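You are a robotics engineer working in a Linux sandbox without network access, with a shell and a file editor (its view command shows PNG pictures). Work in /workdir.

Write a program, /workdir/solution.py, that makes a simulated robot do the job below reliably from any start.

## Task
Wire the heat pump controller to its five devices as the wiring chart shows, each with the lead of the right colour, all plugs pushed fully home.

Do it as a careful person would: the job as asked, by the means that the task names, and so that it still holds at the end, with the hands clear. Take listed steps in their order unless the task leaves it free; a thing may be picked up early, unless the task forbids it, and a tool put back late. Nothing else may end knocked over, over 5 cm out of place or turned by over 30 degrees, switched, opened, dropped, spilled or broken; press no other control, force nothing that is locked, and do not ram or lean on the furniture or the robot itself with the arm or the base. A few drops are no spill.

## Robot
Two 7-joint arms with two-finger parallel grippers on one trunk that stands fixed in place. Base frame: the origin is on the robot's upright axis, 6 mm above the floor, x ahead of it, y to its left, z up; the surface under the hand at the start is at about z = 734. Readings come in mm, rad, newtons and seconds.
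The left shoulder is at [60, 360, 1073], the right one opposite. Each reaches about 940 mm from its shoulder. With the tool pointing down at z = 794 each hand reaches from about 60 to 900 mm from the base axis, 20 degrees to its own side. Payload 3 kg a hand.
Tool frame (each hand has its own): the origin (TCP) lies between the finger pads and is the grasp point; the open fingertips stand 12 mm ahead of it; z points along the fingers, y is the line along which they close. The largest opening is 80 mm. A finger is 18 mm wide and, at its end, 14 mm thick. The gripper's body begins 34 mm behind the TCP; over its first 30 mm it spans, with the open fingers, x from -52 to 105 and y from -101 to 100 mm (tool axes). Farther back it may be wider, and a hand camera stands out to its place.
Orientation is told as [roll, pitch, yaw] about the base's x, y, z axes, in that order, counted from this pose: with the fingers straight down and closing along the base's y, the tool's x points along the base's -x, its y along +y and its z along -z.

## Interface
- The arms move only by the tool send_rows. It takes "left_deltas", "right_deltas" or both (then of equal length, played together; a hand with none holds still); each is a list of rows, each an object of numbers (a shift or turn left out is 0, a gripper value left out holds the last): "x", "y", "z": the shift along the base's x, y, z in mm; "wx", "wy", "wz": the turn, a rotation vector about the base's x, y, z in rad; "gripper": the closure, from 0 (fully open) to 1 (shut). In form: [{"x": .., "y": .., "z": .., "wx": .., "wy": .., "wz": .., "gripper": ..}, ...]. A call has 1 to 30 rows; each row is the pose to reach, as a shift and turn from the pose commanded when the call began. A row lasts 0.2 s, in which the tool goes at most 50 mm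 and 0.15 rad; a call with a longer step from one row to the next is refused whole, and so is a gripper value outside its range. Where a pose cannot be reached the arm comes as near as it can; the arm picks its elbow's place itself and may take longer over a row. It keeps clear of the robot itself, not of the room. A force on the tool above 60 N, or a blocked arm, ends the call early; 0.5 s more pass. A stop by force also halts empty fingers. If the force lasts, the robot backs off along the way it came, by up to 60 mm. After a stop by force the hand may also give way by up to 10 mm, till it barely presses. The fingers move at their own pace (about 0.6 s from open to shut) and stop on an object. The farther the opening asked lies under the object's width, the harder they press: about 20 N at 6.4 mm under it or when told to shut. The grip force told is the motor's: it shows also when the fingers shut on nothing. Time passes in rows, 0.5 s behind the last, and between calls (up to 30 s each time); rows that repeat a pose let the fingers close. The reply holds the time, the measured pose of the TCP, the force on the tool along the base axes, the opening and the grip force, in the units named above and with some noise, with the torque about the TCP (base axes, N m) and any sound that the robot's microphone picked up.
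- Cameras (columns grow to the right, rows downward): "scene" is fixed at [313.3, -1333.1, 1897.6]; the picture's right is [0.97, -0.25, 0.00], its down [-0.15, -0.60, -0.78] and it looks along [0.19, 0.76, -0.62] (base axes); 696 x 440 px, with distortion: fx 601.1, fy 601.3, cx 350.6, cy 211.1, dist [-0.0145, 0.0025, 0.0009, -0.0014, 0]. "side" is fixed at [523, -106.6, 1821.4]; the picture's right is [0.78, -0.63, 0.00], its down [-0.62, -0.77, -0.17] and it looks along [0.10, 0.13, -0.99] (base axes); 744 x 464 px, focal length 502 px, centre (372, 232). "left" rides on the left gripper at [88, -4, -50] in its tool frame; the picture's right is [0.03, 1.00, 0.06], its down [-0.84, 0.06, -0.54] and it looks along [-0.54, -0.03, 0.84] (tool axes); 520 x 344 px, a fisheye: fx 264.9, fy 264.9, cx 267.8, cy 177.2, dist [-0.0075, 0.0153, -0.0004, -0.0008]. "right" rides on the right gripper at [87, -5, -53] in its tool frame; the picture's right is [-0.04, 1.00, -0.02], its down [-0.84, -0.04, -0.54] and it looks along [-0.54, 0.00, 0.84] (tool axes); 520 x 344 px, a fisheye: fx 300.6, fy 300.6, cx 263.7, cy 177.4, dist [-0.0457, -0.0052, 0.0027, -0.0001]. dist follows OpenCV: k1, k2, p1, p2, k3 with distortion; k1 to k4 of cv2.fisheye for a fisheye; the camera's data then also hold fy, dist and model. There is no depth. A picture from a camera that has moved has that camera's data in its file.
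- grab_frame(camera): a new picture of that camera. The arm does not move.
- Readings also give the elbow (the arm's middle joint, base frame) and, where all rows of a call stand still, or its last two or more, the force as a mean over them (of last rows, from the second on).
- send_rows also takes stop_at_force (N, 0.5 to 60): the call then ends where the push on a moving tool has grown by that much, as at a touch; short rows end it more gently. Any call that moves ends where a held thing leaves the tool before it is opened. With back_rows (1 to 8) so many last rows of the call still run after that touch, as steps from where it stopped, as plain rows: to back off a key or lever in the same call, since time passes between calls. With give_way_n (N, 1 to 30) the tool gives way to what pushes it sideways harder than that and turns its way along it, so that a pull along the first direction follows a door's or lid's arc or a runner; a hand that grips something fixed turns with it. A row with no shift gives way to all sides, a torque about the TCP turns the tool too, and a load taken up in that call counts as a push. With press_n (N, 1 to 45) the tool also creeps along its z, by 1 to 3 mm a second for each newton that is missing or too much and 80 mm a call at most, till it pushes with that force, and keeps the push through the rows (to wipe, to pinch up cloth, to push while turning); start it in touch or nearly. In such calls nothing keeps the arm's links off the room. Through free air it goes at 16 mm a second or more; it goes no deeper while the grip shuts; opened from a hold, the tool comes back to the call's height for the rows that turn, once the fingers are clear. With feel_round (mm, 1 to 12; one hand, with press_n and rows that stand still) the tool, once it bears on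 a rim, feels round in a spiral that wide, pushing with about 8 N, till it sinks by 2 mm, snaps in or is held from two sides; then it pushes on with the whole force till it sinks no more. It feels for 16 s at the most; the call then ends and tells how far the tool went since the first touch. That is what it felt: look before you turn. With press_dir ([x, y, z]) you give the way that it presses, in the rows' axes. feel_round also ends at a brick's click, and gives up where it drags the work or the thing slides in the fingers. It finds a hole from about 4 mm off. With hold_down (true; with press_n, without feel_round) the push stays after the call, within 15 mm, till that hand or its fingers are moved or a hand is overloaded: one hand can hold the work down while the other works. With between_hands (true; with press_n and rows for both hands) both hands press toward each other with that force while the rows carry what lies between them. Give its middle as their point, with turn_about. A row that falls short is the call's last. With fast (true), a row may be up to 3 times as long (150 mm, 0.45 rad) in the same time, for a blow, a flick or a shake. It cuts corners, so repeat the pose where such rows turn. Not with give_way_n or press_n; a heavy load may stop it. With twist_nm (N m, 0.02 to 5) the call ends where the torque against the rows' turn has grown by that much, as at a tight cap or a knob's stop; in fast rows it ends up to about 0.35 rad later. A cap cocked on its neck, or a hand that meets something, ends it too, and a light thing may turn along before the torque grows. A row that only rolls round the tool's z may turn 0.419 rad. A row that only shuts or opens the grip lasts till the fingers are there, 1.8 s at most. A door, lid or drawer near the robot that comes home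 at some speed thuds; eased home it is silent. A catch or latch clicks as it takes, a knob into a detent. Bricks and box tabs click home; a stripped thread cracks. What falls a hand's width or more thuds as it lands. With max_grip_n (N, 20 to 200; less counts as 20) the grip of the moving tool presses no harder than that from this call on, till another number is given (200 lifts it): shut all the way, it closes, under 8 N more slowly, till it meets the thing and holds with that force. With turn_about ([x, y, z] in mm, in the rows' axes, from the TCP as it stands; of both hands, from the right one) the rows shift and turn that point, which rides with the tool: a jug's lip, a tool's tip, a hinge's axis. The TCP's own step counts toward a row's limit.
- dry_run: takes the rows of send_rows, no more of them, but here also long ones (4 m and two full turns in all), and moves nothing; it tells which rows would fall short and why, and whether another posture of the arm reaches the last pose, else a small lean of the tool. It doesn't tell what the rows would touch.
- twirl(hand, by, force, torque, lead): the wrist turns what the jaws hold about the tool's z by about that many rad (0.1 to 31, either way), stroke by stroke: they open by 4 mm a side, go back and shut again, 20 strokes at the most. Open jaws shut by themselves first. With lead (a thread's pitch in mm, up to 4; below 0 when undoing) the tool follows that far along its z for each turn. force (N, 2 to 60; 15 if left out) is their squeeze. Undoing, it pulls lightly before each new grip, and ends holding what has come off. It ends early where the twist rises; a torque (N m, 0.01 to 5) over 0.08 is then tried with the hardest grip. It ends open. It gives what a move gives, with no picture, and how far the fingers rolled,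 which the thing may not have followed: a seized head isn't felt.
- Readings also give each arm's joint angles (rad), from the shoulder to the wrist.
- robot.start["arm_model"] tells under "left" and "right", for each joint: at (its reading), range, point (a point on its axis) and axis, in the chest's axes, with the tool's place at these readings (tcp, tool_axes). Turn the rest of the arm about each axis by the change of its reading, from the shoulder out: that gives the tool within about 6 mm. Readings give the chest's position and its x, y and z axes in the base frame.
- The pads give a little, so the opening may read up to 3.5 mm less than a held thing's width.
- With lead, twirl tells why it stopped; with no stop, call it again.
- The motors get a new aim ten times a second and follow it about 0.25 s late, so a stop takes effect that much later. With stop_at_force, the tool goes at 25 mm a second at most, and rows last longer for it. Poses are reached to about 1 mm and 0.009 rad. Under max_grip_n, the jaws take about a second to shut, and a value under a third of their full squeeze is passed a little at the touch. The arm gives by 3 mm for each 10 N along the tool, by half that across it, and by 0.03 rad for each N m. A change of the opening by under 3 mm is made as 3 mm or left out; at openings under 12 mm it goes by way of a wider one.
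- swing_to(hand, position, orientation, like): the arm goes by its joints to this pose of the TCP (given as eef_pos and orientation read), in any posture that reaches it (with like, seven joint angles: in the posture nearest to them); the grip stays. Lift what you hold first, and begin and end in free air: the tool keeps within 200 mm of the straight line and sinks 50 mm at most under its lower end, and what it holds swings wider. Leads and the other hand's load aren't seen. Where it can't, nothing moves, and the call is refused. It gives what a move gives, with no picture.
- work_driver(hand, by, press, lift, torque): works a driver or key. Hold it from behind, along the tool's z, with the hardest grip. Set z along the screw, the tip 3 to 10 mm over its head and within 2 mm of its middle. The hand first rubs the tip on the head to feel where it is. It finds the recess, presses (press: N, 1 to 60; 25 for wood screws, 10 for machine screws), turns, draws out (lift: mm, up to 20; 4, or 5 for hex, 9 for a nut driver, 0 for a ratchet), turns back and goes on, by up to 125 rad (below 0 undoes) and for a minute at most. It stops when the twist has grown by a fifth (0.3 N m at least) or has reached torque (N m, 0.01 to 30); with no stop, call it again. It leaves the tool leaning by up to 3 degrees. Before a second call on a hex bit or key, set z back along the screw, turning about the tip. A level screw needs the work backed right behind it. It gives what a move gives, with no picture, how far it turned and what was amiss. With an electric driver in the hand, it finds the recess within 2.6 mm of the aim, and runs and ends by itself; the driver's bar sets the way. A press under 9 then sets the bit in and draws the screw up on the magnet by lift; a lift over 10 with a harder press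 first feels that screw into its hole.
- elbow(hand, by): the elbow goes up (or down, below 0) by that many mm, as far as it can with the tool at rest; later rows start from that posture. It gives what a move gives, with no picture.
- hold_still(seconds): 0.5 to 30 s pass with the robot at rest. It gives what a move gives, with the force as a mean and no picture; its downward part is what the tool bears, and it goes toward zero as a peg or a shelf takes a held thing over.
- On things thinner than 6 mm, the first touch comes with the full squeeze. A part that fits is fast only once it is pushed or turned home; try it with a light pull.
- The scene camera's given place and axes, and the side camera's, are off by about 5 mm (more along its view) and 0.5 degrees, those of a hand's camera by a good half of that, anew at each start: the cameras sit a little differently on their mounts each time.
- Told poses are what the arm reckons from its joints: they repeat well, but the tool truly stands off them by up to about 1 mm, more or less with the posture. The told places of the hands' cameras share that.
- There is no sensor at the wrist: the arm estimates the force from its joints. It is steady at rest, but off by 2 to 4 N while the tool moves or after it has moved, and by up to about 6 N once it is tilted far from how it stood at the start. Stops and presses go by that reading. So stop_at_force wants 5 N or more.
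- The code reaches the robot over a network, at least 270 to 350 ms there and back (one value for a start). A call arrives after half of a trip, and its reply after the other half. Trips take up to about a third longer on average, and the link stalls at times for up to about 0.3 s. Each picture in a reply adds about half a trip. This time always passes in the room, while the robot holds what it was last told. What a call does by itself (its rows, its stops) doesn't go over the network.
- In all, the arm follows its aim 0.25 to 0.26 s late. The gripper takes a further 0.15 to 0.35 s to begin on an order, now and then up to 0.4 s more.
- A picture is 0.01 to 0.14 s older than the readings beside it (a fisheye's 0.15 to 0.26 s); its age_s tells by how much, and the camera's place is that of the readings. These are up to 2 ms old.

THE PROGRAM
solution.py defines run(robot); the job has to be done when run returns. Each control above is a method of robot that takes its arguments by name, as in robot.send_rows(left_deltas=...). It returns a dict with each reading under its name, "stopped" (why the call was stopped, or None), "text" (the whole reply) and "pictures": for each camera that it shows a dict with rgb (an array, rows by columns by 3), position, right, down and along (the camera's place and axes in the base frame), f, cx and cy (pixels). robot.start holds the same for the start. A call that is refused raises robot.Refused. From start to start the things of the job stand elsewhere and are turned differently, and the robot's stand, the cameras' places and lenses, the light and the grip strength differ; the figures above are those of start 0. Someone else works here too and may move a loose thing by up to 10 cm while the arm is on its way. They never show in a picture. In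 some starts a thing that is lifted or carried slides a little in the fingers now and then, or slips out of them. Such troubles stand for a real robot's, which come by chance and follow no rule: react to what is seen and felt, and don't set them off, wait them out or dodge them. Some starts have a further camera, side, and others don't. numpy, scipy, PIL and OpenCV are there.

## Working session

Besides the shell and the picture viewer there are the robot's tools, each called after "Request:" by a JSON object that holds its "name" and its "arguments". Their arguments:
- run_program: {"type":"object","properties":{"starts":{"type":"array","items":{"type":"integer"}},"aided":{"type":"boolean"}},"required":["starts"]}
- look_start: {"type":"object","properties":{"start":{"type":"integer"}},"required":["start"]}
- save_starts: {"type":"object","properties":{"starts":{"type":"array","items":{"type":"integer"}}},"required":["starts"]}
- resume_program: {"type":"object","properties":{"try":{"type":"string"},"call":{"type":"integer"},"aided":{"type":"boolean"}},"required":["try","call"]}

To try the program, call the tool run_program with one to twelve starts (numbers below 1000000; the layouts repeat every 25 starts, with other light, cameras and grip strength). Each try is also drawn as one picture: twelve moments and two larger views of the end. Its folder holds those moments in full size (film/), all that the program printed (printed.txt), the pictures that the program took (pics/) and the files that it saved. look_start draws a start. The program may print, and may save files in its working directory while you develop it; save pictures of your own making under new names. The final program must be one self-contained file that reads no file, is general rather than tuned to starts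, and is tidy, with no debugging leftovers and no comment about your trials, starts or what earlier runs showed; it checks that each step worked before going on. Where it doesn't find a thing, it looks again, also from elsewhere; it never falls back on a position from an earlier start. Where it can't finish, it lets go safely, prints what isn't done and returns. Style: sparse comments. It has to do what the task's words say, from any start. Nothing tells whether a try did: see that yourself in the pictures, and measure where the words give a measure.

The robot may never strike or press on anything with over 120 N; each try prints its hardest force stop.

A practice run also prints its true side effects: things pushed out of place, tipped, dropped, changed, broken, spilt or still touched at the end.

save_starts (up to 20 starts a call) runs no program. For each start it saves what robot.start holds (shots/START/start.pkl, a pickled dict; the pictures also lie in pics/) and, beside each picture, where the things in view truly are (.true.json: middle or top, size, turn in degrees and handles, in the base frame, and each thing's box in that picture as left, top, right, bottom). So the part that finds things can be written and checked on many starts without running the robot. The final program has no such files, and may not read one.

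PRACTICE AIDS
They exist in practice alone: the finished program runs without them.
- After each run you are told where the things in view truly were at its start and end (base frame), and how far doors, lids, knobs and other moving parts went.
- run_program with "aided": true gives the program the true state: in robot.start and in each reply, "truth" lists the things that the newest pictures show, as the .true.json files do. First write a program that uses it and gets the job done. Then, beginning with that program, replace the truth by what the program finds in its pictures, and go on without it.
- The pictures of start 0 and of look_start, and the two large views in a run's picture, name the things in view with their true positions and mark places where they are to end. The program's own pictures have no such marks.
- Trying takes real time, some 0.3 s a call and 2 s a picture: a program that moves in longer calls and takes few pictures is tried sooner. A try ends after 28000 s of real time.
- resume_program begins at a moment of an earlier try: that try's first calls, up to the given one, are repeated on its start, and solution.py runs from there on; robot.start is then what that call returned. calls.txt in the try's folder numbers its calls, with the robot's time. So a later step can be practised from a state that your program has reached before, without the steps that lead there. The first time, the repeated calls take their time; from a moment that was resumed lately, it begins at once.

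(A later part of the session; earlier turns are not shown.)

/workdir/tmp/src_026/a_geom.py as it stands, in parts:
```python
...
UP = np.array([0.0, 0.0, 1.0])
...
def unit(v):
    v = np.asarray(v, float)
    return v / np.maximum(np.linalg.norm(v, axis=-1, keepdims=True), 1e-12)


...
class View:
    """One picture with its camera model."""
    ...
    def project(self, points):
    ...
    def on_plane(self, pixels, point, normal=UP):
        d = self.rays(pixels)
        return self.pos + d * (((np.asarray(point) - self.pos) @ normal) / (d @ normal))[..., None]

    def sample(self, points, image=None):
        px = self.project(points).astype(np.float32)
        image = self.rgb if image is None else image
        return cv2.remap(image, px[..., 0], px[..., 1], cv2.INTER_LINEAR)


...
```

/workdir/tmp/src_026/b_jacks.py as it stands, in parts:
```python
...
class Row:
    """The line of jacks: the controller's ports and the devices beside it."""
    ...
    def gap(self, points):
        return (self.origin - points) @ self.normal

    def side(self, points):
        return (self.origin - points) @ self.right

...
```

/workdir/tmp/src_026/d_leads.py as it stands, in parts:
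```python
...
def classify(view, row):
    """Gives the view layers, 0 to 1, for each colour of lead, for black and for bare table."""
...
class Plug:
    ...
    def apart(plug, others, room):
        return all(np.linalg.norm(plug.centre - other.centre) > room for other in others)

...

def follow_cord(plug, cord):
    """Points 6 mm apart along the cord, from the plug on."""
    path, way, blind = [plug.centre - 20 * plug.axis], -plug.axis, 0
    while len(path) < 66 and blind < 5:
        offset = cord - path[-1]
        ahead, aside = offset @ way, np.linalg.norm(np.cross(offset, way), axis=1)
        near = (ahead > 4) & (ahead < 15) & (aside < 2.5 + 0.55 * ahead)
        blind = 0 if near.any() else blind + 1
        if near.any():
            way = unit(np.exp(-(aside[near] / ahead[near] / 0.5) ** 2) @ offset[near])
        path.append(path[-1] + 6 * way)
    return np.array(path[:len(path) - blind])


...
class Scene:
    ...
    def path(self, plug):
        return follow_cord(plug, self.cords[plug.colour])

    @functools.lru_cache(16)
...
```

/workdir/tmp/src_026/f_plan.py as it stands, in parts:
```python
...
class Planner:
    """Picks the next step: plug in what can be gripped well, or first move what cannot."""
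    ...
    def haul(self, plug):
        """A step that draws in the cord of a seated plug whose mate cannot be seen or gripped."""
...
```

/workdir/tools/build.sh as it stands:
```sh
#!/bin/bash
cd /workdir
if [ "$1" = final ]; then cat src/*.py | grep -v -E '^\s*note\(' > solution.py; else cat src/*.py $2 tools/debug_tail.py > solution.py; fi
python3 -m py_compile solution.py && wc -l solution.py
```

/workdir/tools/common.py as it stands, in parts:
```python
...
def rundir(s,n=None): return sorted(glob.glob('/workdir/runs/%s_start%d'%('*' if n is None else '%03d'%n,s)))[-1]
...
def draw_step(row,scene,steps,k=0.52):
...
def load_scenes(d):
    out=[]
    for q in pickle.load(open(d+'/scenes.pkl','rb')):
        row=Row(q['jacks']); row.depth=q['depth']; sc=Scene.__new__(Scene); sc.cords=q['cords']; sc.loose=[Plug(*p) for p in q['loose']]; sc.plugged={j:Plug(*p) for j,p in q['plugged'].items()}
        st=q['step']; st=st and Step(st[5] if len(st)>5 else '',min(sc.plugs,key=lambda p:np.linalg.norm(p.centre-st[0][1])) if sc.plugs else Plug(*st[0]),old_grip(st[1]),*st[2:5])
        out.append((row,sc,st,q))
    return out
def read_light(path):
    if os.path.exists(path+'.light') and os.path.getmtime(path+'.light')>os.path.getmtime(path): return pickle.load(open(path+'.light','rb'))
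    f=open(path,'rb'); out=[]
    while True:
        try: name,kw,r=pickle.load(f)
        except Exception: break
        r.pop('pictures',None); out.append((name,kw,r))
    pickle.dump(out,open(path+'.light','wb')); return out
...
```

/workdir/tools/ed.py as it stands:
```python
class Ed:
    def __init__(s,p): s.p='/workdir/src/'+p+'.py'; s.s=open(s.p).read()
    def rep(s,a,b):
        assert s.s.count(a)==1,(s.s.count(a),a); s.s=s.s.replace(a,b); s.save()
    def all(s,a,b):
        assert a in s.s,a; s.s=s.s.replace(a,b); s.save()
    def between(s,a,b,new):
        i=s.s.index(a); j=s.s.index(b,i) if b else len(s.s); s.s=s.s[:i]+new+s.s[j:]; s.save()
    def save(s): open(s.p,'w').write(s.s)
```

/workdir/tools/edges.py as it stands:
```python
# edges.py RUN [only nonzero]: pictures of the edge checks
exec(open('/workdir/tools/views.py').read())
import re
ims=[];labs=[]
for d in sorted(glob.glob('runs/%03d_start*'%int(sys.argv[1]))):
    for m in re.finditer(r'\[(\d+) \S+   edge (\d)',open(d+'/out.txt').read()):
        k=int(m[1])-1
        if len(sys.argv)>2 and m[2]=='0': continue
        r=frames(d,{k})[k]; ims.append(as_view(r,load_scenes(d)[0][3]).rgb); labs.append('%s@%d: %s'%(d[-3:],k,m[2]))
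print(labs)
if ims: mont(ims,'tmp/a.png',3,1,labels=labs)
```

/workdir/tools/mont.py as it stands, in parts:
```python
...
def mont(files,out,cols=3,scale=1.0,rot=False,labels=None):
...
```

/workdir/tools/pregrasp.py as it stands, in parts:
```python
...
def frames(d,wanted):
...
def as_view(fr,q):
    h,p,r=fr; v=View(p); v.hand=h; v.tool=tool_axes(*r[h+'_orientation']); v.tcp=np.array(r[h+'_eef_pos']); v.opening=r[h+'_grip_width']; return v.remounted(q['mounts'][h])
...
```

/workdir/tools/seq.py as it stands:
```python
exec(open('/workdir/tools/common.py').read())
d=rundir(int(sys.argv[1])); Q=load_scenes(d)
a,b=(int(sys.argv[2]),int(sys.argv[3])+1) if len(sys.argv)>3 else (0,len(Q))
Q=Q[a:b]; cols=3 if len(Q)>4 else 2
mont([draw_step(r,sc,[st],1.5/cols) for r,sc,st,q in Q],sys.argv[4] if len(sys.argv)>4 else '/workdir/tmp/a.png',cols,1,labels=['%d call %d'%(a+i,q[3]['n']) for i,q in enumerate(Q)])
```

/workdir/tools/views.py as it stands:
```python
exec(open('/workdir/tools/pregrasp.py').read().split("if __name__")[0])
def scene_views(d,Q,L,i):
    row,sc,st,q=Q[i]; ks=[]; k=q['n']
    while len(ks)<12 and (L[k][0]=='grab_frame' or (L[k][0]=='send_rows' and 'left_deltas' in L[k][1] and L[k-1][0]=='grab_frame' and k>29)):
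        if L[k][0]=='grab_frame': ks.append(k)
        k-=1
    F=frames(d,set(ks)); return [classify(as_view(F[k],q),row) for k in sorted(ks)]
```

```bash
cd /workdir; ls runs/026_start136; tail -qn1 runs/026_*/out.txt | sort | uniq -c; tools/brief.sh 26 | grep -E '==|<|push|haul|draw' | cut -c1-170; python3 tools/edges.py 26 1
```

```text
calls.txt
film
film.png
log.pkl
out.txt
pics
printed.txt
scenes.pkl
solution.py
     12 All ten plugs are home.
== runs/026_start136
4 @147 3+7 w(148,-200,7,93) R plug 6 c1.7/1.7 o24e42 w13.7 <stopped> <FAILED>
10 @329 7+2 g(20,49,45,0) L haul L248 c1.7/10.2 o25 w1.4
== runs/026_start137
7 @232 5+5 r(90,79,12,-63) L plug 1 c4.3/4.3 o41e27 w4.3 <FAILED>
13 @398 8+1 b(20,0,44,-0) L haul L284 c1.5/9.0 o13 w0.0 <FAILED>
14 @426 8+1 b(20,0,44,-0) L haul L260 c1.2/9.4 o20 w1.2
== runs/026_start138
== runs/026_start139
4 @150 3+7 w(45,-234,7,11) R plug 6 c0.6/0.6 o28 w13.0 <missed> <stopped> n7 -0.4:37
== runs/026_start140
5 @178 3+7 r(154,68,6,-89) L plug 2 c2.2/2.2 o33 w14.2 n8 -5.1:32 <missed> n3 -1.8:15 <FAILED>
6 @225 3+7 r(109,86,7,-34) L plug 2 c0.4/0.4 o24 w12.7 <missed> <stopped> n6 -3.3:42 <regrip> n9 -4.5:12 <missed> <stopped> n6 -3.2:40 <regrip> n9 -0.9:50 <FAILED>
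== runs/026_start141
2 @98 2+8 w(193,-308,6,63) R plug 7 c2.5/2.5 o51 w13.1 <missed> n3 1.3:16 <FAILED>
== runs/026_start142
== runs/026_start143
8 @249 6+4 b(41,-136,10,57) R lay_ L44 c2.0/4.3 o33e23 w0.0 <FAILED>
== runs/026_start144
4 @146 3+7 r(113,51,10,-53) L plug 2 c0.7/0.7 o24 w13.6 <missed> <stopped> n7 0.6:42
6 @209 5+5 b(71,-59,11,16) R lay_ L38 c-0.1/1.8 o25 w2.4 <thud>
8 @249 5+5 w(113,-275,9,-21) R plug 6 c0.2/0.2 o24 w13.4 <missed> <stopped> n7 0.4:38
15 @443 9+1 g(128,171,10,27) L lay_ L98 c0.4/4.1 o13 w2.4 <out of reach> <out of reach> <out of reach> <FAILED> <thud>
16 @475 9+1 g(89,409,7,107) L lay_ L0 c0.4/4.1 o33 w13.6 <thud>
== runs/026_start145
14 @405 9+1 g(171,190,7,4) L lay_ L38 c1.5/3.7 o13 w2.6 <thud>
== runs/026_start146
6 @210 5+5 b(176,-36,7,76) L plug 0 c2.6/2.6 o24 w12.9 <missed> n6 -3.1:43 <regrip> n4 -0.1:27
8 @299 6+3 w(152,-12,7,105) R plug 6 c2.1/2.1 o24 w12.5 <missed> <stopped> n7 -0.2:34
9 @341 7+2 w(36,-131,8,-7) R plug 7 c1.2/1.2 o33 w12.5 <missed> n12 1.4:38
11 @430 9+0 y(19,-365,42,0) R haul L200 c0.4/10.4 o25 w3.0
12 @460 9+0 y(19,-365,42,0) R haul L176 c0.0/10.7 o25 w2.7
13 @490 9+0 y(19,-365,42,0) R haul L164 c-0.2/10.9 o25 w2.7 <stopped> <stopped>
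14 @521 9+0 <FAILED>
15 @539 9+0 y(20,-365,42,0) R haul L236 c0.5/9.4 o25 w2.7
17 @592 10+0 y(20,-365,42,0) R push 9 c0.0/0.0 o20 w6.1 n8 -2.5:51
== runs/026_start147
7 @237 5+5 b(22,-170,7,22) R lay_ L38 c2.7/4.9 o33e38 w0.0 <FAILED>
11 @353 7+2 g(19,47,43,0) L haul L224 c0.1/9.4 o25 w1.9
13 @405 8+2 b(85,-232,7,-58) R lay_ L44 c3.7/6.1 o33 w3.0 <stopped> <stopped> <FAILED>
14 @427 8+2 b(91,-249,13,-56) R lay_ L50 c-0.0/3.2 o25 w3.0 <stopped> <stopped> <FAILED>
['140@129: 1']
```

```bash
cd /workdir && tools/brief.sh 26 140 | cut -c1-170; awk '/STEP 5 /,/STEP 8 /' runs/026_start140/out.txt | grep -v -E "jackfit" | cut -c1-160; cat tools/ins.py
```

```text
== runs/026_start140
0 @38 0+10 y(226,-120,6,-71) R plug 9 c0.4/0.4 o24 w13.0 n5 1.0:26
1 @67 1+9 w(210,-234,6,82) R lay_ L62 c0.3/3.6 o25 w2.6
2 @90 1+9 g(215,267,7,-140) L plug 3 c1.0/1.1 o28 w12.7 n5 0.2:28
3 @120 2+8 r(69,25,7,-59) L lay_ L98 c0.1/3.0 o33 w2.9
4 @150 2+8 r(61,139,8,-22) L plug 1 c0.3/0.3 o24 w12.7 n5 0.9:28
5 @178 3+7 r(154,68,6,-89) L plug 2 c2.2/2.2 o33 w14.2 n8 -5.1:32 <missed> n3 -1.8:15 <FAILED>
6 @225 3+7 r(109,86,7,-34) L plug 2 c0.4/0.4 o24 w12.7 <missed> <stopped> n6 -3.3:42 <regrip> n9 -4.5:12 <missed> <stopped> n6 -3.2:40 <regrip> n9 -0.9:50 <FAILED>
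7 @295 3+7 r(118,90,7,-37) L plug 2 c1.2/1.2 o33 w13.4 n5 2.4:26
8 @323 4+6 b(103,-83,7,99) R plug 4 c1.8/1.8 o28 w13.0 n5 2.1:23
9 @351 5+5 b(48,-94,7,-21) R lay_ L62 c-0.1/2.0 o25 w2.4
10 @371 5+5 b(113,-80,6,-31) L plug 0 c1.4/1.4 o24 w13.0 n4 -0.1:21
11 @399 6+4 w(166,-279,7,57) R plug 7 c0.7/0.7 o24 w12.7 n5 2.2:20
12 @427 7+3 w(36,-174,7,35) R lay_ L110 c-0.1/2.7 o13 w2.6
13 @447 7+3 w(155,-81,8,101) R plug 6 c0.5/0.5 o24 w12.7 n5 1.1:26
14 @476 8+2 g(58,-67,6,-54) R lay_ L50 c0.4/2.3 o33 w3.1
15 @496 8+2 g(109,-77,7,-74) R plug 8 c0.4/0.4 o24 w12.7 n5 2.5:19
16 @524 9+1 y(154,-203,7,37) R plug 5 c0.3/0.3 o24 w13.0 n5 2.3:21
17 @552 10+0
[178 33s] STEP 5 t=433 in 3 loose 7 red at gap 154 side 68 h 6 hd -89 rise 0.00 left plug_in 2 cost 2.2/2.2 open 33 lean 0.18
[180 33s]   straightened right [-0.354, -0.325, 0.065, 2.505, 0.03, 0.96, -0.307] None
[181 33s]   pre-grasp score 1.18 [ 0. -2.  0.]
[183 33s]   down [ 0.09 -0.17 -0.05 -0.    0.    0.  ] [-1.6 -0.8  0.2] 33.6
[184 33s]   gripped 14.2
[189 33s] inhand 0.72 [ 3.8  -0.33 -1.25] -10.7 [-0.7 -0.6  1.8]
[191 33s]     at -4.9 force 3.5 [] [ 0.07 -0.27]
[192 33s]     at -4.8 force 13.7 [] [-0.03 -0.37]
[193 33s]     at -4.6 force 21.9 [] [ 0.18 -1.27]
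[194 33s]     at -3.9 force 27.6 [] [ 0.41 -3.67]
[196 33s] inhand 0.67 [3.4  0.57 0.98] 3.5 [-0.1 -1.2  0.1]
[198 33s]     at -5.6 force 6.9 [] [-0.68 -1.1 ]
[199 33s]     at -5.6 force 16.8 [] [-1.08 -1.5 ]
[200 33s]     at -5.6 force 26.0 [] [-1.18 -1.6 ]
[201 33s]     at -5.1 force 32.5 [] [-0.66 -3.4 ]
[203 33s] inhand 0.67 [3.39 0.65 1.48] 8.6 [-0.6 -1.3  0. ]
[205 33s]     missed 1.4974818738084972 [-13.8   0.8   1.7]
      [207] ['the left tool went since the first touch: [2.3, 3.0, 4.7]']
[207 33s]     at -5.3 force 10.5 [] [0. 0.]
[208 33s]     at -4.0 force 13.0 [] [ 0.15 -2.5 ]
[209 33s]     at -1.8 force 15.3 [] [-0.67 -3.4 ]
[216 34s]   FAILED
[225 36s] options rP0.4/0.7 gP2.1/9.7 bP1.8/2.6 bL44:10.8/7.9 yP0.3/17.8 wP2.1/7.4 wP0.7/5.9
[225 36s] STEP 6 t=545 in 3 loose 7 red at gap 109 side 86 h 7 hd -34 rise 0.00 left plug_in 2 cost 0.4/0.4 open 24 lean 0.18
[227 36s]   pre-grasp score 1.13 [0. 0. 0.]
[229 36s]   down [-0.2  -0.    0.25 -0.   -0.    0.  ] [-0.2 -1.   0.8] 24.7
[230 36s]   gripped 12.7
[234 36s] inhand 0.82 [ 1.7   0.43 -2.61] 14.3 [-1.7 -1.2  0.8]
[236 36s]     missed 2.1541976865616386 [-12.3  -0.6  -3.4]
      [238] ['the left tool went since the first touch: [1.5, 0.9, -0.8]', 'stopped in row 5 (left hand): it sank and bears again, or is held from two sides; th
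[238 36s]     at -4.7 force 1.7 [] [0. 0.]
[239 36s]     at -4.7 force 13.0 [] [0.  0.1]
[240 36s]     at -4.6 force 22.7 [] [0.  0.2]
[241 36s]     at -4.0 force 30.1 [] [-0.17  0.3 ]
[242 36s]     at -3.3 force 34.8 [] [-0.55  0.6 ]
[243 36s]     at -3.3 force 42.1 [] [-0.55  0.7 ]
[243 36s]     regrip
[246 36s]     at -3.0 force 1.4 [] [-0.14 -0.2 ]
[247 36s]     at -3.0 force 12.1 [] [-0.24 -0.1 ]
[248 36s]     at -2.9 force 23.0 [] [-0.43  0.  ]
[249 36s]     at -2.6 force 30.3 [] [-0.52  0.2 ]
[250 36s]     at -2.3 force 39.7 [] [-0.71  0.7 ]
[251 36s]     at -2.2 force 46.9 [] [-0.81  0.8 ]
[252 36s]     at -2.1 force 47.1 [] [-0.81  0.9 ]
[254 36s] inhand 0.87 [ 1.07  0.92 -1.26] 8.8 [-1.6  0.4 -0.2]
[256 36s]     at -6.5 force 9.6 [] [-0.4  -3.07]
[257 36s]     at -4.5 force 12.1 [] [ 0.17 -4.97]
[259 36s] inhand 0.86 [ 1.35  0.62 -1.8 ] 9.5 [-1.5 -1.8 -1.3]
[261 36s]     missed 1.0489271638055833 [-18.4   2.2   3. ]
      [263] ['the left tool went since the first touch: [3.0, 0.8, -5.4]', 'stopped in row 5 (left hand): it sank and bears again, or is held from two sides; th
[263 36s]     at -5.2 force 3.8 [] [0. 0.]
[264 36s]     at -5.2 force 13.1 [] [0.  0.1]
[265 36s]     at -5.0 force 22.7 [] [-0.19  0.2 ]
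[266 36s]     at -3.5 force 25.4 [] [-0.24  0.7 ]
[267 36s]     at -3.4 force 32.2 [] [-0.33  0.9 ]
[268 36s]     at -3.2 force 40.2 [] [-0.23  1.  ]
[268 36s]     regrip
[271 36s]     at -2.4 force 2.6 [] [-0.4  0.2]
[272 36s]     at -2.4 force 13.4 [] [-0.5  0.2]
[273 36s]     at -2.3 force 23.3 [] [-0.59  0.3 ]
[274 36s]     at -2.2 force 31.7 [] [-0.69  0.5 ]
[275 36s]     at -2.0 force 39.7 [] [-0.78  0.6 ]
[276 36s]     at -1.9 force 45.0 [] [-0.88  0.7 ]
[277 36s]     at -1.1 force 45.2 [] [-0.65  0.9 ]
[278 36s]     at -1.0 force 48.3 [] [-0.64  1.  ]
[279 36s]     at -0.9 force 50.5 [] [-0.64  1.1 ]
[286 36s]   FAILED
[295 39s] options rP1.2/1.6 gP2.1/8.1 bP1.9/2.6 bL44:10.4/7.6 yP0.3/17.8 wP2.2/7.4 wP0.7/5.9
[295 39s] STEP 7 t=692 in 3 loose 7 red at gap 118 side 90 h 7 hd -37 rise 0.00 left plug_in 2 cost 1.2/1.2 open 33 lean 0.18
[297 39s]   pre-grasp score 1.18 [-1.  0.  0.]
[299 39s]   down [ 0.39 -0.11  0.15 -0.    0.    0.  ] [-1.4 -0.8  1.4] 33.6
[300 39s]   gripped 13.4
[304 39s] inhand 0.81 [ 3.    0.87 -0.86] 0.0 [-0.7 -1.1 -0.5]
[306 39s]     at -5.1 force 6.4 [] [ 0.25 -0.34]
[307 39s]     at -2.8 force 9.6 [] [ 1.34 -0.44]
[308 39s]     at -0.6 force 15.1 [] [ 1.02 -0.34]
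      [309] ['heard: snap']
[309 39s]     at 1.7 force 15.7 ['snap'] [ 0.81 -0.34]
[310 39s]     at 2.4 force 25.8 ['snap'] [ 0.33 -0.04]
[314 39s]   done
[323 41s] options gP2.1/8.1 bP1.8/1.7 bL218:14.0/9.8 yP0.3/17.8 wP0.7/5.9 wP2.3/7.5
[323 41s] STEP 8 t=756 in 4 loose 6 blue at gap 103 side -83 h 7 hd 99 rise 0.00 right plug_in 4 cost 1.8/1.8 open 28 lean 0.18
# ins.py RUN S.. : per insertion in-hand, feel offset, and final off-line
import sys,re,glob
for s in sys.argv[2:]:
    out=[]
    for l in open('runs/%03d_start%s/out.txt'%(int(sys.argv[1]),s)):
        m=re.search(r'STEP (\d+) .* loose \d+ (\w)\w+ .* (left|right) plug_in (\d)',l)
        if m: out.append(['%s/%s %s %s%s'%(s,m[1],m[2],m[3][0].upper(),m[4])]); continue
        if 'STEP' in l: out.append([]); continue
        if not out or not out[-1]: continue
        sq=lambda t:' '.join('%.1f'%float(x) for x in re.findall(r'-?[\d.]+',t))
        if 'inhand' in l: m=re.search(r'inhand (\S+) (\[.*?\]) (\S+)',l); out[-1].append('| h%s[%s]%s'%(m[1],sq(m[2]),m[3]))
        elif 'missed' in l: out[-1].append('miss '+sq(l.split('missed')[1]))
        elif 'went since' in l: out[-1].append('feel['+sq(l.split('touch:')[-1].split(']')[0])+']')
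        elif 'stopped' in l: out[-1].append('STOP:'+l.split('stopped')[1][20:70])
        elif 'regrip' in l: out[-1].append('regrip')
        elif re.search(r' at \S+ force',l):
            m=re.search(r'at (\S+) force (\S+) (\[.*?\]) (\[.*\])',l); t='@%s:%.0f%s[%s]'%(m[1],float(m[2]),'*'*('snap' in m[3]),sq(m[4]))
            if out[-1][-1][0]=='@' and out[-1][-2][0]=='@': out[-1][-1]=t
            else: out[-1].append(t)
    print('\n'.join(' '.join(o) for o in out if o))
```

```bash
cd /workdir && python3 tools/seq.py 146 9 17
```

```text
(no output)
```

View /workdir/tmp/a.png

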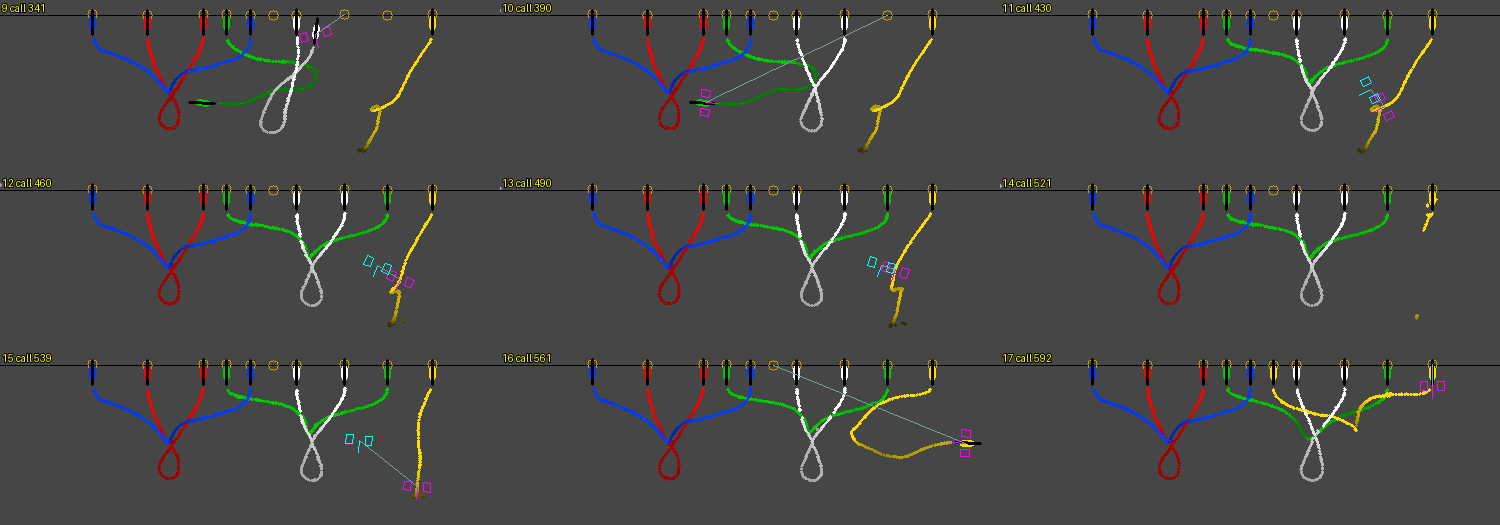

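```bash
cd /workdir && cat > tools/draped.py <<'E'
# draped.py RUNS: finger-area colour in the first look after each step
exec(open('/workdir/tools/views.py').read())
def note(*a): pass
out=[]
for n in sys.argv[1:]:
  for d in sorted(glob.glob('/workdir/runs/%03d_start*'%int(n))):
    Q=load_scenes(d); L=read_light(d+'/log.pkl'); want={}
    for i in range(1,len(Q)):
        st=Q[i-1][2]
        if not st: continue
        k=Q[i][3]['n']; ks=[]
        while L[k][0]=='grab_frame' or (L[k][0]=='send_rows' and 'left_deltas' in L[k][1] and L[k-1][0]=='grab_frame'):
            if L[k][0]=='grab_frame' and L[k][1]['camera']==st.grip.hand: ks.append(k)
            k-=1
        want[min(ks)]=i
    F=frames(d,set(want))
    for k,i in want.items():
        v=as_view(F[k],Q[i][3]); out.append((d[-12:],i-1,Q[i-1][2].plug.colour,Q[i-1][2].action,v,Q[i][0]))
import copyreg
pickle.dump([(a,b,c,e,v.__dict__,r.jacks) for a,b,c,e,v,r in out],open('/workdir/tmp/draped.pkl','wb')); print(len(out))
E
python3 tools/draped.py 18 20 25 26; cat > tmp/p7.py <<'E'
exec(open('/workdir/tools/common.py').read())
D=pickle.load(open('/workdir/tmp/draped.pkl','rb')); R=[]
for a,b,c,e,vd,j in D:
    v=View.__new__(View); v.__dict__=vd; row=Row(j); classify(v,row)
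    px=np.mgrid[:v.height,:v.width][::-1].transpose(1,2,0)[::4,::4]; P=v.on_plane(px,row.origin+20*UP)
    free=cv2.resize(np.uint8((row.gap(P)>25)&(row.gap(P)<330)),(v.width,v.height))
    best=0
    for l in range(5):
        dt=cv2.distanceTransform(np.uint8(v.layers[l]>0.4),cv2.DIST_L2,5)
        n,lab,st,_=cv2.connectedComponentsWithStats(np.uint8(dt>3.7)*free)
        if n>1: best=max(best,np.hypot(st[1:,2],st[1:,3]).max())
    R.append((best,a,b,c,e,v.rgb))
R.sort(key=lambda r:-r[0])
mont([r[5] for r in R[:20]],'/workdir/tmp/a.png',5,0.62,labels=['%d %s/%d %s %s'%r[:5] for r in R[:20]])
E
python3 tmp/p7.py
```

```text
816bash: 10958 Killed                     python3 tmp/p7.py
```

View /workdir/tmp/a.png

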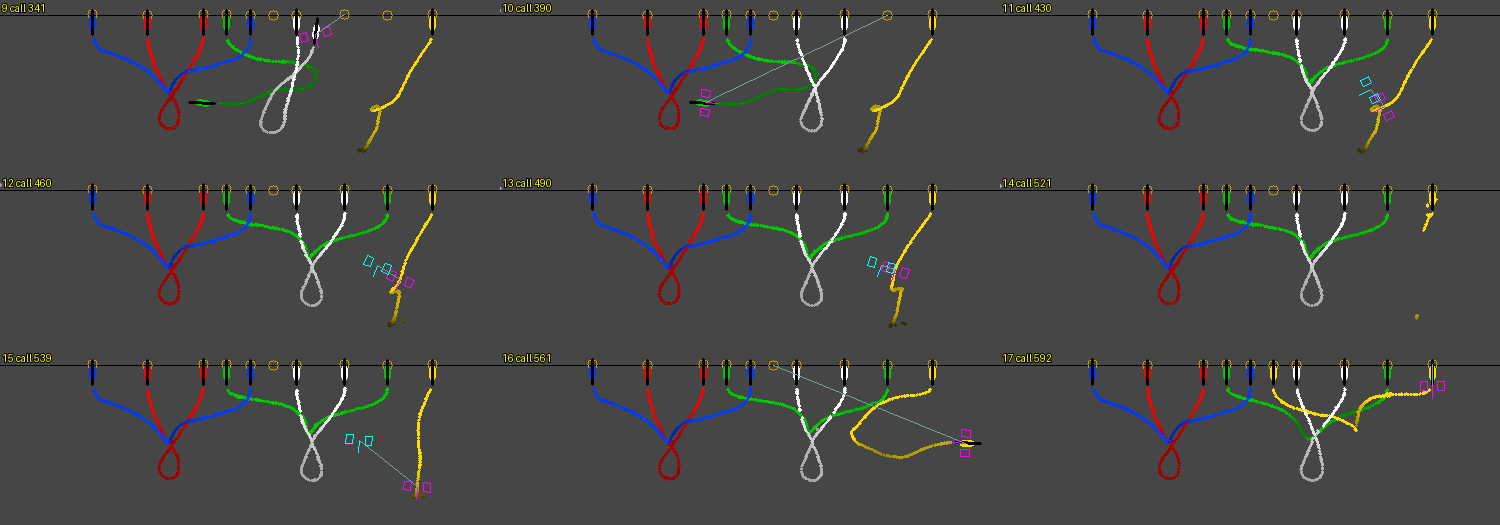

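```bash
cd /workdir && sed -i 's/    R.append((best,a,b,c,e,v.rgb))/    R.append((best,a,b,c,e,v.rgb)); v.layers=None/' tmp/p7.py && python3 tmp/p7.py
```

```text
(no output)
```

View /workdir/tmp/a.png

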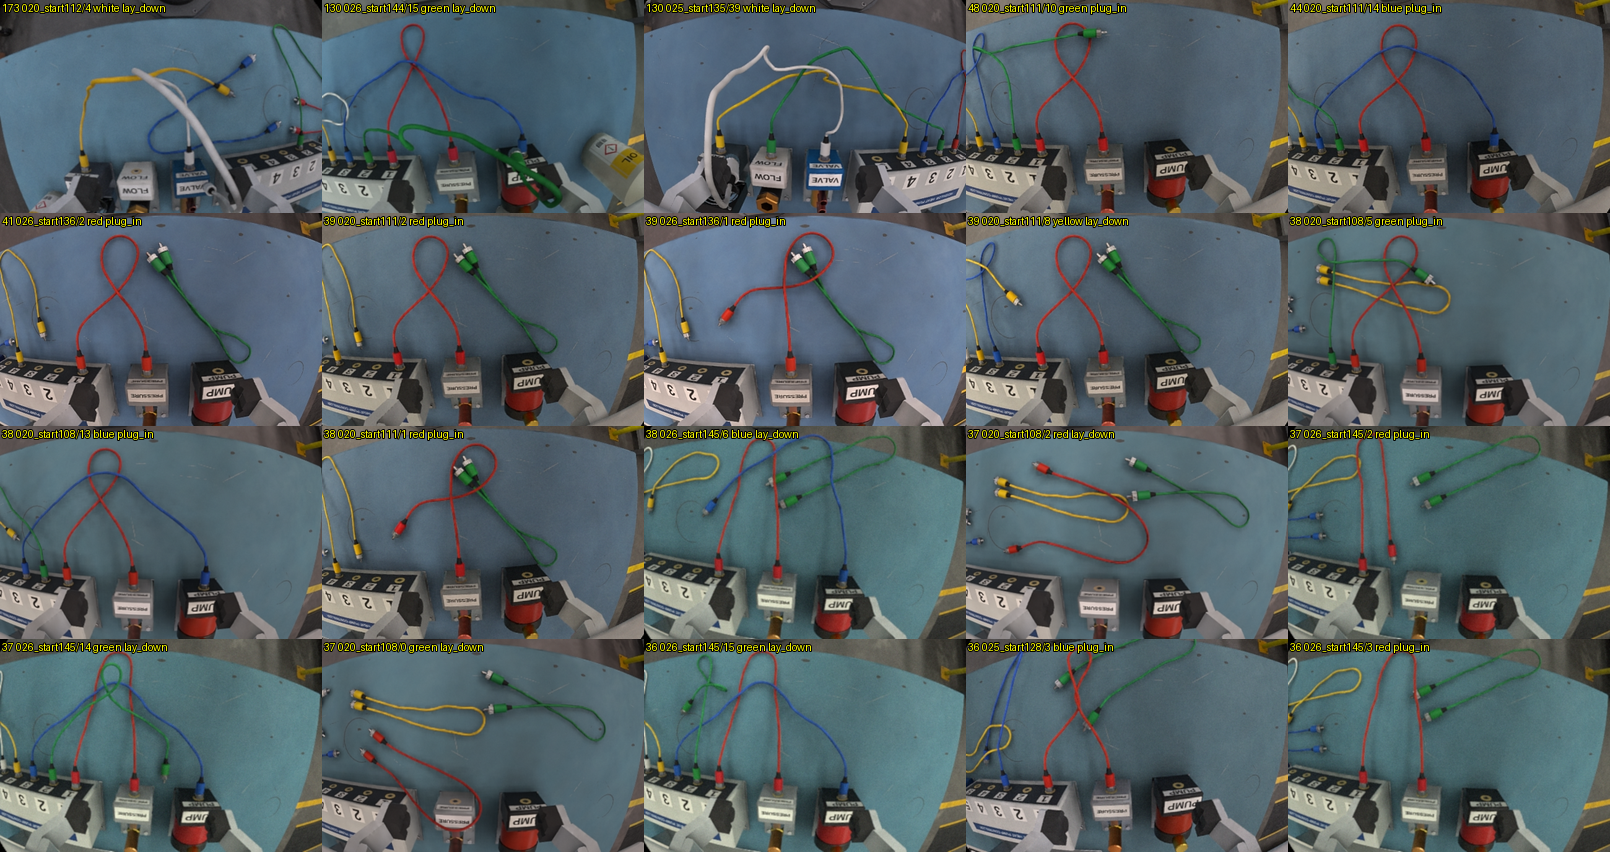

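```bash
cd /workdir && cat > tmp/e1.py <<'E'
exec(open('/workdir/tools/ed.py').read())
e=Ed('d_leads')
e.rep('''def follow_cord(plug, cord):
    """Points 6 mm apart along the cord, from the plug on."""
    path, way, blind = [plug.centre - 20 * plug.axis], -plug.axis, 0
''','''def follow_cord(path, way, cord):
    """The path carried on along the cord, by points 6 mm apart."""
    path, blind = list(path), 0
''')
e.rep('''        return follow_cord(plug, self.cords[plug.colour])
''','''        """The cord from a plug on; that of a seated plug is also taken up again beyond a tight curl."""
        cord = self.cords[plug.colour]
        path = follow_cord([plug.centre - 20 * plug.axis], -plug.axis, cord)
        if plug in self.loose:
            return path
        beyond = cord[(cKDTree(path).query(cord)[0] > 18) & (np.linalg.norm(cord - path[-1], axis=1) < 45)]
        longest = max((follow_cord([*path, point], unit(point - path[-1]), cord) for point in beyond), key=len, default=path)
        return longest if len(longest) > len(path) + 6 else path
''')
E
python3 tmp/e1.py; cat > tmp/p8.py <<'E'
exec(open('/workdir/tools/views.py').read())
def note(*a): pass
ims=[];labs=[]
for n in (14,15,16,18,20,25,26):
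  for d in sorted(glob.glob('/workdir/runs/%03d_start*'%n)):
    for i,(row,sc,st,q) in enumerate(load_scenes(d)):
        if st and st.action=='haul_in':
            p=st.plug; a=follow_cord([p.centre-20*p.axis],-p.axis,sc.cords[p.colour]); b=sc.path(p)
            if len(b)>len(a):
                new=Planner(row,q['wiring'],sc,[]).haul(p)
                im=draw_step(row,sc,[new],0.5)
                for x in b[len(a):]: cv2.circle(im,(int((500-row.side(x))*.5),int((30+row.gap(x))*.5)),0,(255,0,255),-1)
                ims.append(im); labs.append('%s/%d %d->%d L%d->%d'%(d[-12:],i,len(a),len(b),st.grip.length,new.grip.length if new else 0))
print(len(ims)); mont(ims[:15],'/workdir/tmp/a.png',3,1,labels=labs[:15])
d=rundir(146,26); Q=load_scenes(d); L=read_light(d+'/log.pkl')
mont([v.rgb for i in (13,14) for v in [v for v in scene_views(d,Q,L,i) if v.hand=='right'][:3]],'/workdir/tmp/b.png',3,0.8)
E
python3 tmp/p8.py; awk '/STEP 13 /,/STEP 15 /' runs/026_start146/out.txt | grep -v -E "jackfit" | cut -c1-160
```

```text
3
[490 78s] STEP 13 t=1153 in 9 loose 0 yellow at gap 19 side -365 h 42 hd 0 rise 0.00 right haul_in L164 cost -0.2/10.9 open 25 lean 0.00
[494 78s]   down [ 0.17  0.05  0.1   0.   -0.    0.  ] [-0.8 -0.9  1.5] 25.5
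[495 78s]   gripped 2.7
      [501] ['stopped in row 1 (right hand): the force on the tool changed by as much as was asked; the commanded pose now l']
[501 78s]   caught
      [502] ['stopped in row 1 (right hand): the force on the tool changed by as much as was asked; the commanded pose now l']
[502 78s]   caught
[503 78s]   done
[521 81s] options 
[521 81s] STEP 14 t=1228 in 9 loose 0
[521 81s]   FAILED
[539 84s] options yH236:9.4/-4.2
[539 84s] STEP 15 t=1252 in 9 loose 0 yellow at gap 20 side -365 h 42 hd 0 rise 0.00 right haul_in L236 cost 0.5/9.4 open 25 lean 0.00
```

View /workdir/tmp/a.png

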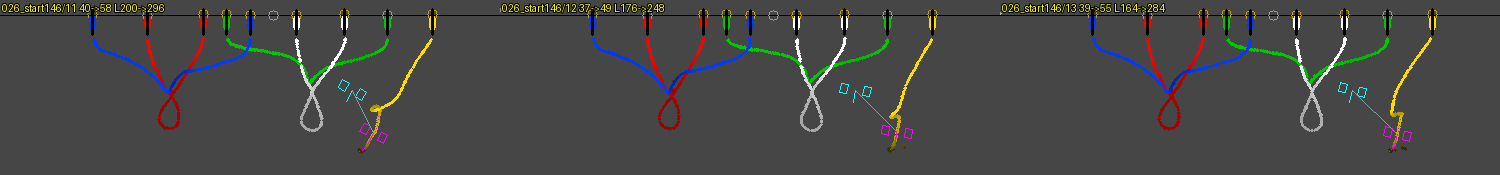

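View /workdir/tmp/b.png

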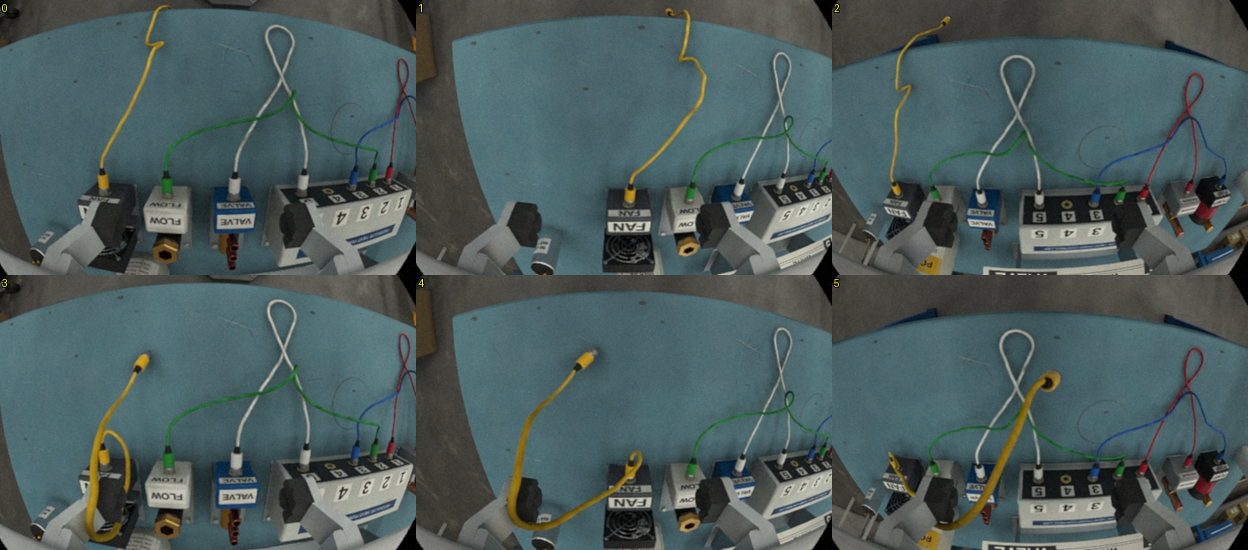

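```bash
cd /workdir && cat > tmp/p7.py <<'E'
exec(open('/workdir/tools/common.py').read())
D=pickle.load(open('/workdir/tmp/draped.pkl','rb')); ims=[]
for a,b,c,e,vd,j in D:
    if (a[-3:],b) in (('112',4),('144',15),('135',39),('146',13),('146',2),('101',2),('140',3),('130',5)):
        v=View.__new__(View); v.__dict__=vd; im=cv2.resize(v.rgb,None,fx=1.5,fy=1.5)
        for s in (1,-1):
            for p in itertools.product((9,),s*(40+np.array([1,4,7])),(-10,-5,0,5,10)): cv2.circle(im,tuple(np.int32(1.5*v.project(np.array(p)@v.tool.T+v.tcp))),1,(255,0,255),-1)
            for p in itertools.product((-7,0,7),(s*40,),(-10,-5,0,5,10)): cv2.circle(im,tuple(np.int32(1.5*v.project(np.array(p)@v.tool.T+v.tcp))),1,(0,255,255),-1)
        ims.append(im[300:])
mont(ims,'/workdir/tmp/a.png',2,1)
E
python3 tmp/p7.py
```

```text
(no output)
```

View /workdir/tmp/a.png

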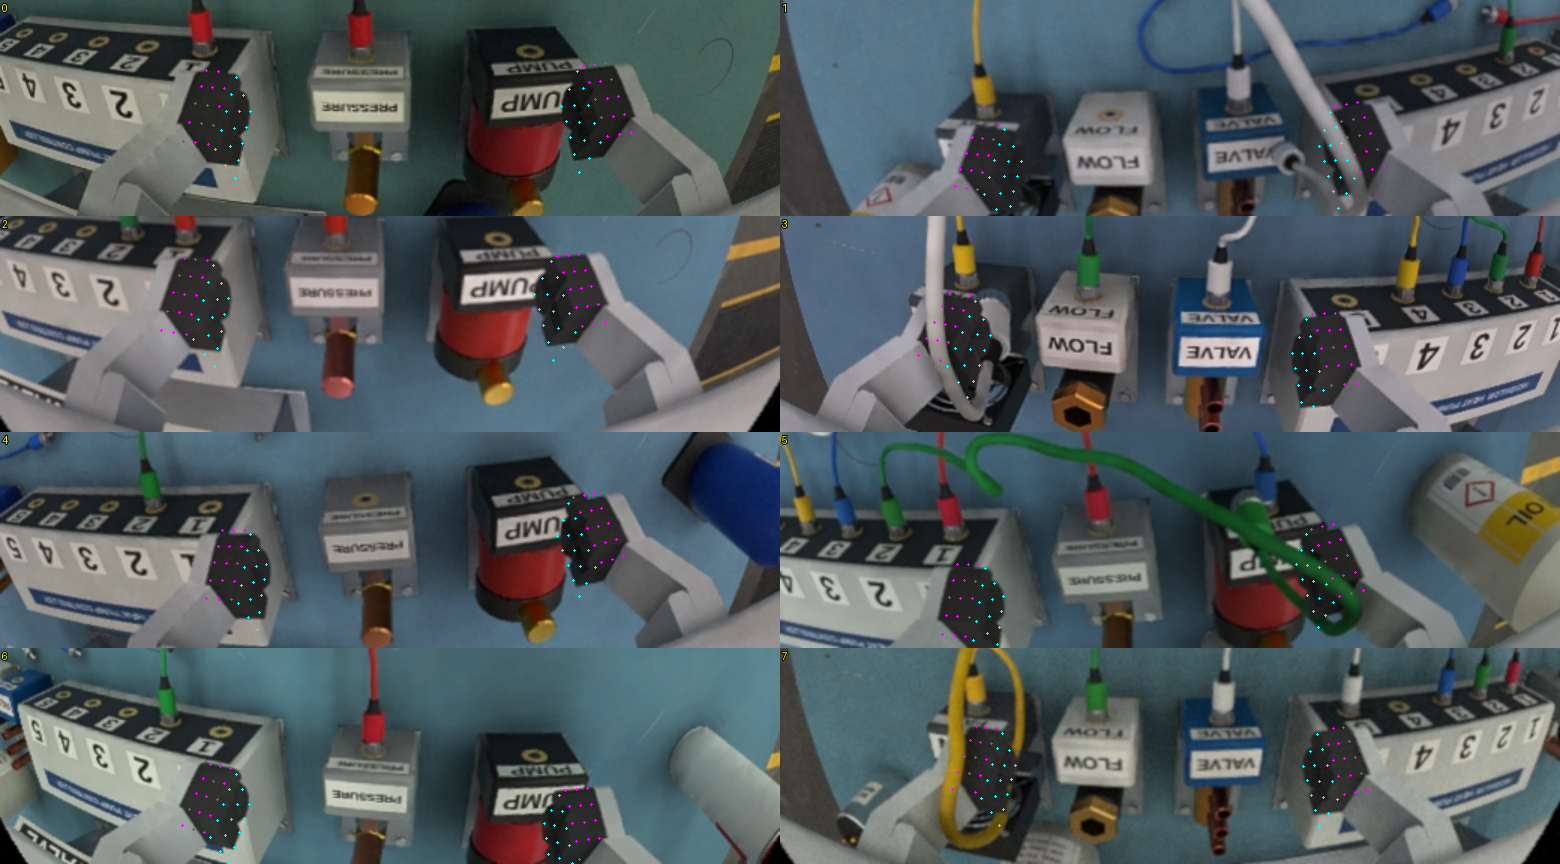

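```bash
cd /workdir && cat > tmp/p7.py <<'E'
exec(open('/workdir/tools/common.py').read())
D=pickle.load(open('/workdir/tmp/draped.pkl','rb')); R=[]
def marks(view):
    out=[]
    for sign in (1,-1):
        line=[(x,sign*40) for x in range(-3,9)]+[(9,sign*y) for y in range(40,47)]
        seen=np.float32(view.sample(np.array([[(*xy,z) for xy in line] for z in (-3,0,3)])@view.tool.T+view.tcp))
        out.append(seen)
    out=np.array(out); return ((out+10)/(np.percentile(out,30,axis=(0,1,2))+10)).max((2,3)).mean(1)
for a,b,c,e,vd,j in D:
    v=View.__new__(View); v.__dict__=vd; m=marks(v); R.append((m.max(),a,b,c,e,m,v.opening))
R.sort(key=lambda r:-r[0])
for r in R[:14]+[R[100],R[400]]: print(r[1:])
E
python3 tmp/p7.py; cat tools/resume.py tools/debug_tail.py
```

```text
('018_start101', 10, 'white', 'lay_down', array([1.42, 3.91], dtype=float32), 79.9)
('025_start135', 39, 'white', 'lay_down', array([1.37, 3.72], dtype=float32), 79.8)
('020_start112', 4, 'white', 'lay_down', array([3.68, 1.17], dtype=float32), 79.6)
('025_start125', 13, 'white', 'haul_in', array([1.27, 2.88], dtype=float32), 79.4)
('025_start131', 2, 'red', 'plug_in', array([2.18, 1.28], dtype=float32), 80.0)
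('026_start144', 15, 'green', 'lay_down', array([2.16, 1.31], dtype=float32), 79.4)
('020_start111', 8, 'yellow', 'lay_down', array([1.95, 1.31], dtype=float32), 80.0)
('018_start103', 6, 'white', 'plug_in', array([1.93, 1.46], dtype=float32), 80.0)
('018_start103', 7, 'yellow', 'plug_in', array([1.93, 1.5 ], dtype=float32), 80.0)
('020_start109', 11, 'green', 'lay_down', array([1.39, 1.88], dtype=float32), 80.0)
('018_start121', 1, 'yellow', 'plug_in', array([1.86, 1.23], dtype=float32), 79.9)
('025_start124', 1, 'white', 'plug_in', array([1.86, 1.43], dtype=float32), 80.0)
('025_start126', 10, 'green', 'lay_down', array([1.85, 1.41], dtype=float32), 80.0)
('020_start116', 12, 'blue', 'lay_down', array([1.83, 1.46], dtype=float32), 79.9)
('020_start117', 5, 'white', 'plug_in', array([1.51, 1.26], dtype=float32), 80.0)
('025_start129', 5, 'red', 'plug_in', array([1.37, 1.3 ], dtype=float32), 79.7)
# python3 tools/resume.py RUN START STEP [MAXSTEPS] -> builds solution.py that continues before that step's look; prints the call
exec(open('/workdir/tools/common.py').read())
n,s,i=map(int,sys.argv[1:4]); d=rundir(s,n); Q=pickle.load(open(d+'/scenes.pkl','rb')); q=Q[i]
L=read_log(d+'/log.pkl'); k=q['n']
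open('/workdir/tmp/resume_extra.py','w').write('''

def _work(self):
    self.row=Row(np.array(%r)); self.row.depth=%r; self.wiring=%r
    self.arms.mounts={h:np.array(m) for h,m in %r.items()}; self.seated=set(%r)
    self.seat_readings={j:[] for j in self.seated}
Job.survey=_work
MOST_STEPS=%s
'''%(q['jacks'].tolist(),q['depth'],q['wiring'],{h:m.tolist() for h,m in q['mounts'].items()},list(q.get('seated',q['plugged'])),sys.argv[4] if len(sys.argv)>4 else 30))
os.system('/workdir/tools/build.sh debug tmp/resume_extra.py'); print(d,'call',k)


import pickle as _pickle, sys as _sys, traceback as _tb, time as _time
class _Spy:
    def __init__(s,robot):
        s._r=robot; s.start=robot.start; s.Refused=robot.Refused; s.n=0; s.f=open('log.pkl','wb'); s.truth={}
        _pickle.dump(('start',{},robot.start),s.f)
    def __getattr__(s,name):
        def call(**kw):
            r=getattr(s._r,name)(**kw); s.n+=1
            q=dict(r)
            q['pictures']={c:{**p,'rgb':cv2.imencode('.png',np.asarray(p['rgb'],np.uint8))[1]} for c,p in r.get('pictures',{}).items()}
            _pickle.dump((name,kw,q),s.f); s.f.flush()
            odd=[l[:110] for l in r['text'].split('\n') if l.startswith(('heard','stopped')) or 'out of reach' in l or 'went since' in l]
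            if odd and name!='dry_run': print('      [%d]'%s.n,odd)
            return r
        return call
_run=run
_scenes=[]
def note(*a):
    if a[0]=='scene':
        _,job,sc,st=a; row=job.row; P=lambda p:(p.colour,p.centre,p.axis,p.score)
        _scenes.append(dict(n=_spy.n,jacks=row.jacks,depth=row.depth,mounts=job.arms.mounts,wiring=job.wiring,cords=sc.cords,loose=[P(p) for p in sc.loose],plugged={j:P(p) for j,p in sc.plugged.items()},
            seated=set(job.seated),step=st and (P(st.plug),tuple(st.grip),st.jack,st.target,st.cost,st.action)))
        _pickle.dump(_scenes,open('scenes.pkl','wb'))
        a=['STEP',len(_scenes)-1,'t=%.0f'%job.arms.reply['time_s'],'in',len(sc.plugged),'loose',len(sc.loose)]
        if st: a+=[st.plug.colour,'at gap %.0f side %.0f h %.0f hd %.0f rise %.2f'%(row.gap(st.plug.centre),row.side(st.plug.centre),st.plug.centre[2]-row.table,np.degrees(heading(st.plug.axis)-row.yaw),st.plug.rise),
            st.grip.hand,st.action,st.jack if st.jack is not None else 'L%.0f'%st.grip.length,'cost %.1f/%.1f open %.0f%s lean %.2f'%(st.grip.cost,st.cost,st.grip.opening,'e%.0f'%np.linalg.norm(st.grip.entry) if st.grip.entry.any() else '',-st.grip.pose[4])]
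    print('[%d %.0fs]'%(_spy.n,_time.process_time()),*a,flush=True)
def run(robot):
    global _spy
    np.set_printoptions(precision=2,suppress=True,linewidth=170)
    keep=_sys.stdout; _sys.stdout=open('out.txt','w'); _spy=_Spy(robot)
    try: _run(_spy)
    except Exception: _tb.print_exc(file=_sys.stdout); print('CRASH',file=keep)
    finally: _sys.stdout.flush(); _sys.stdout=keep
```

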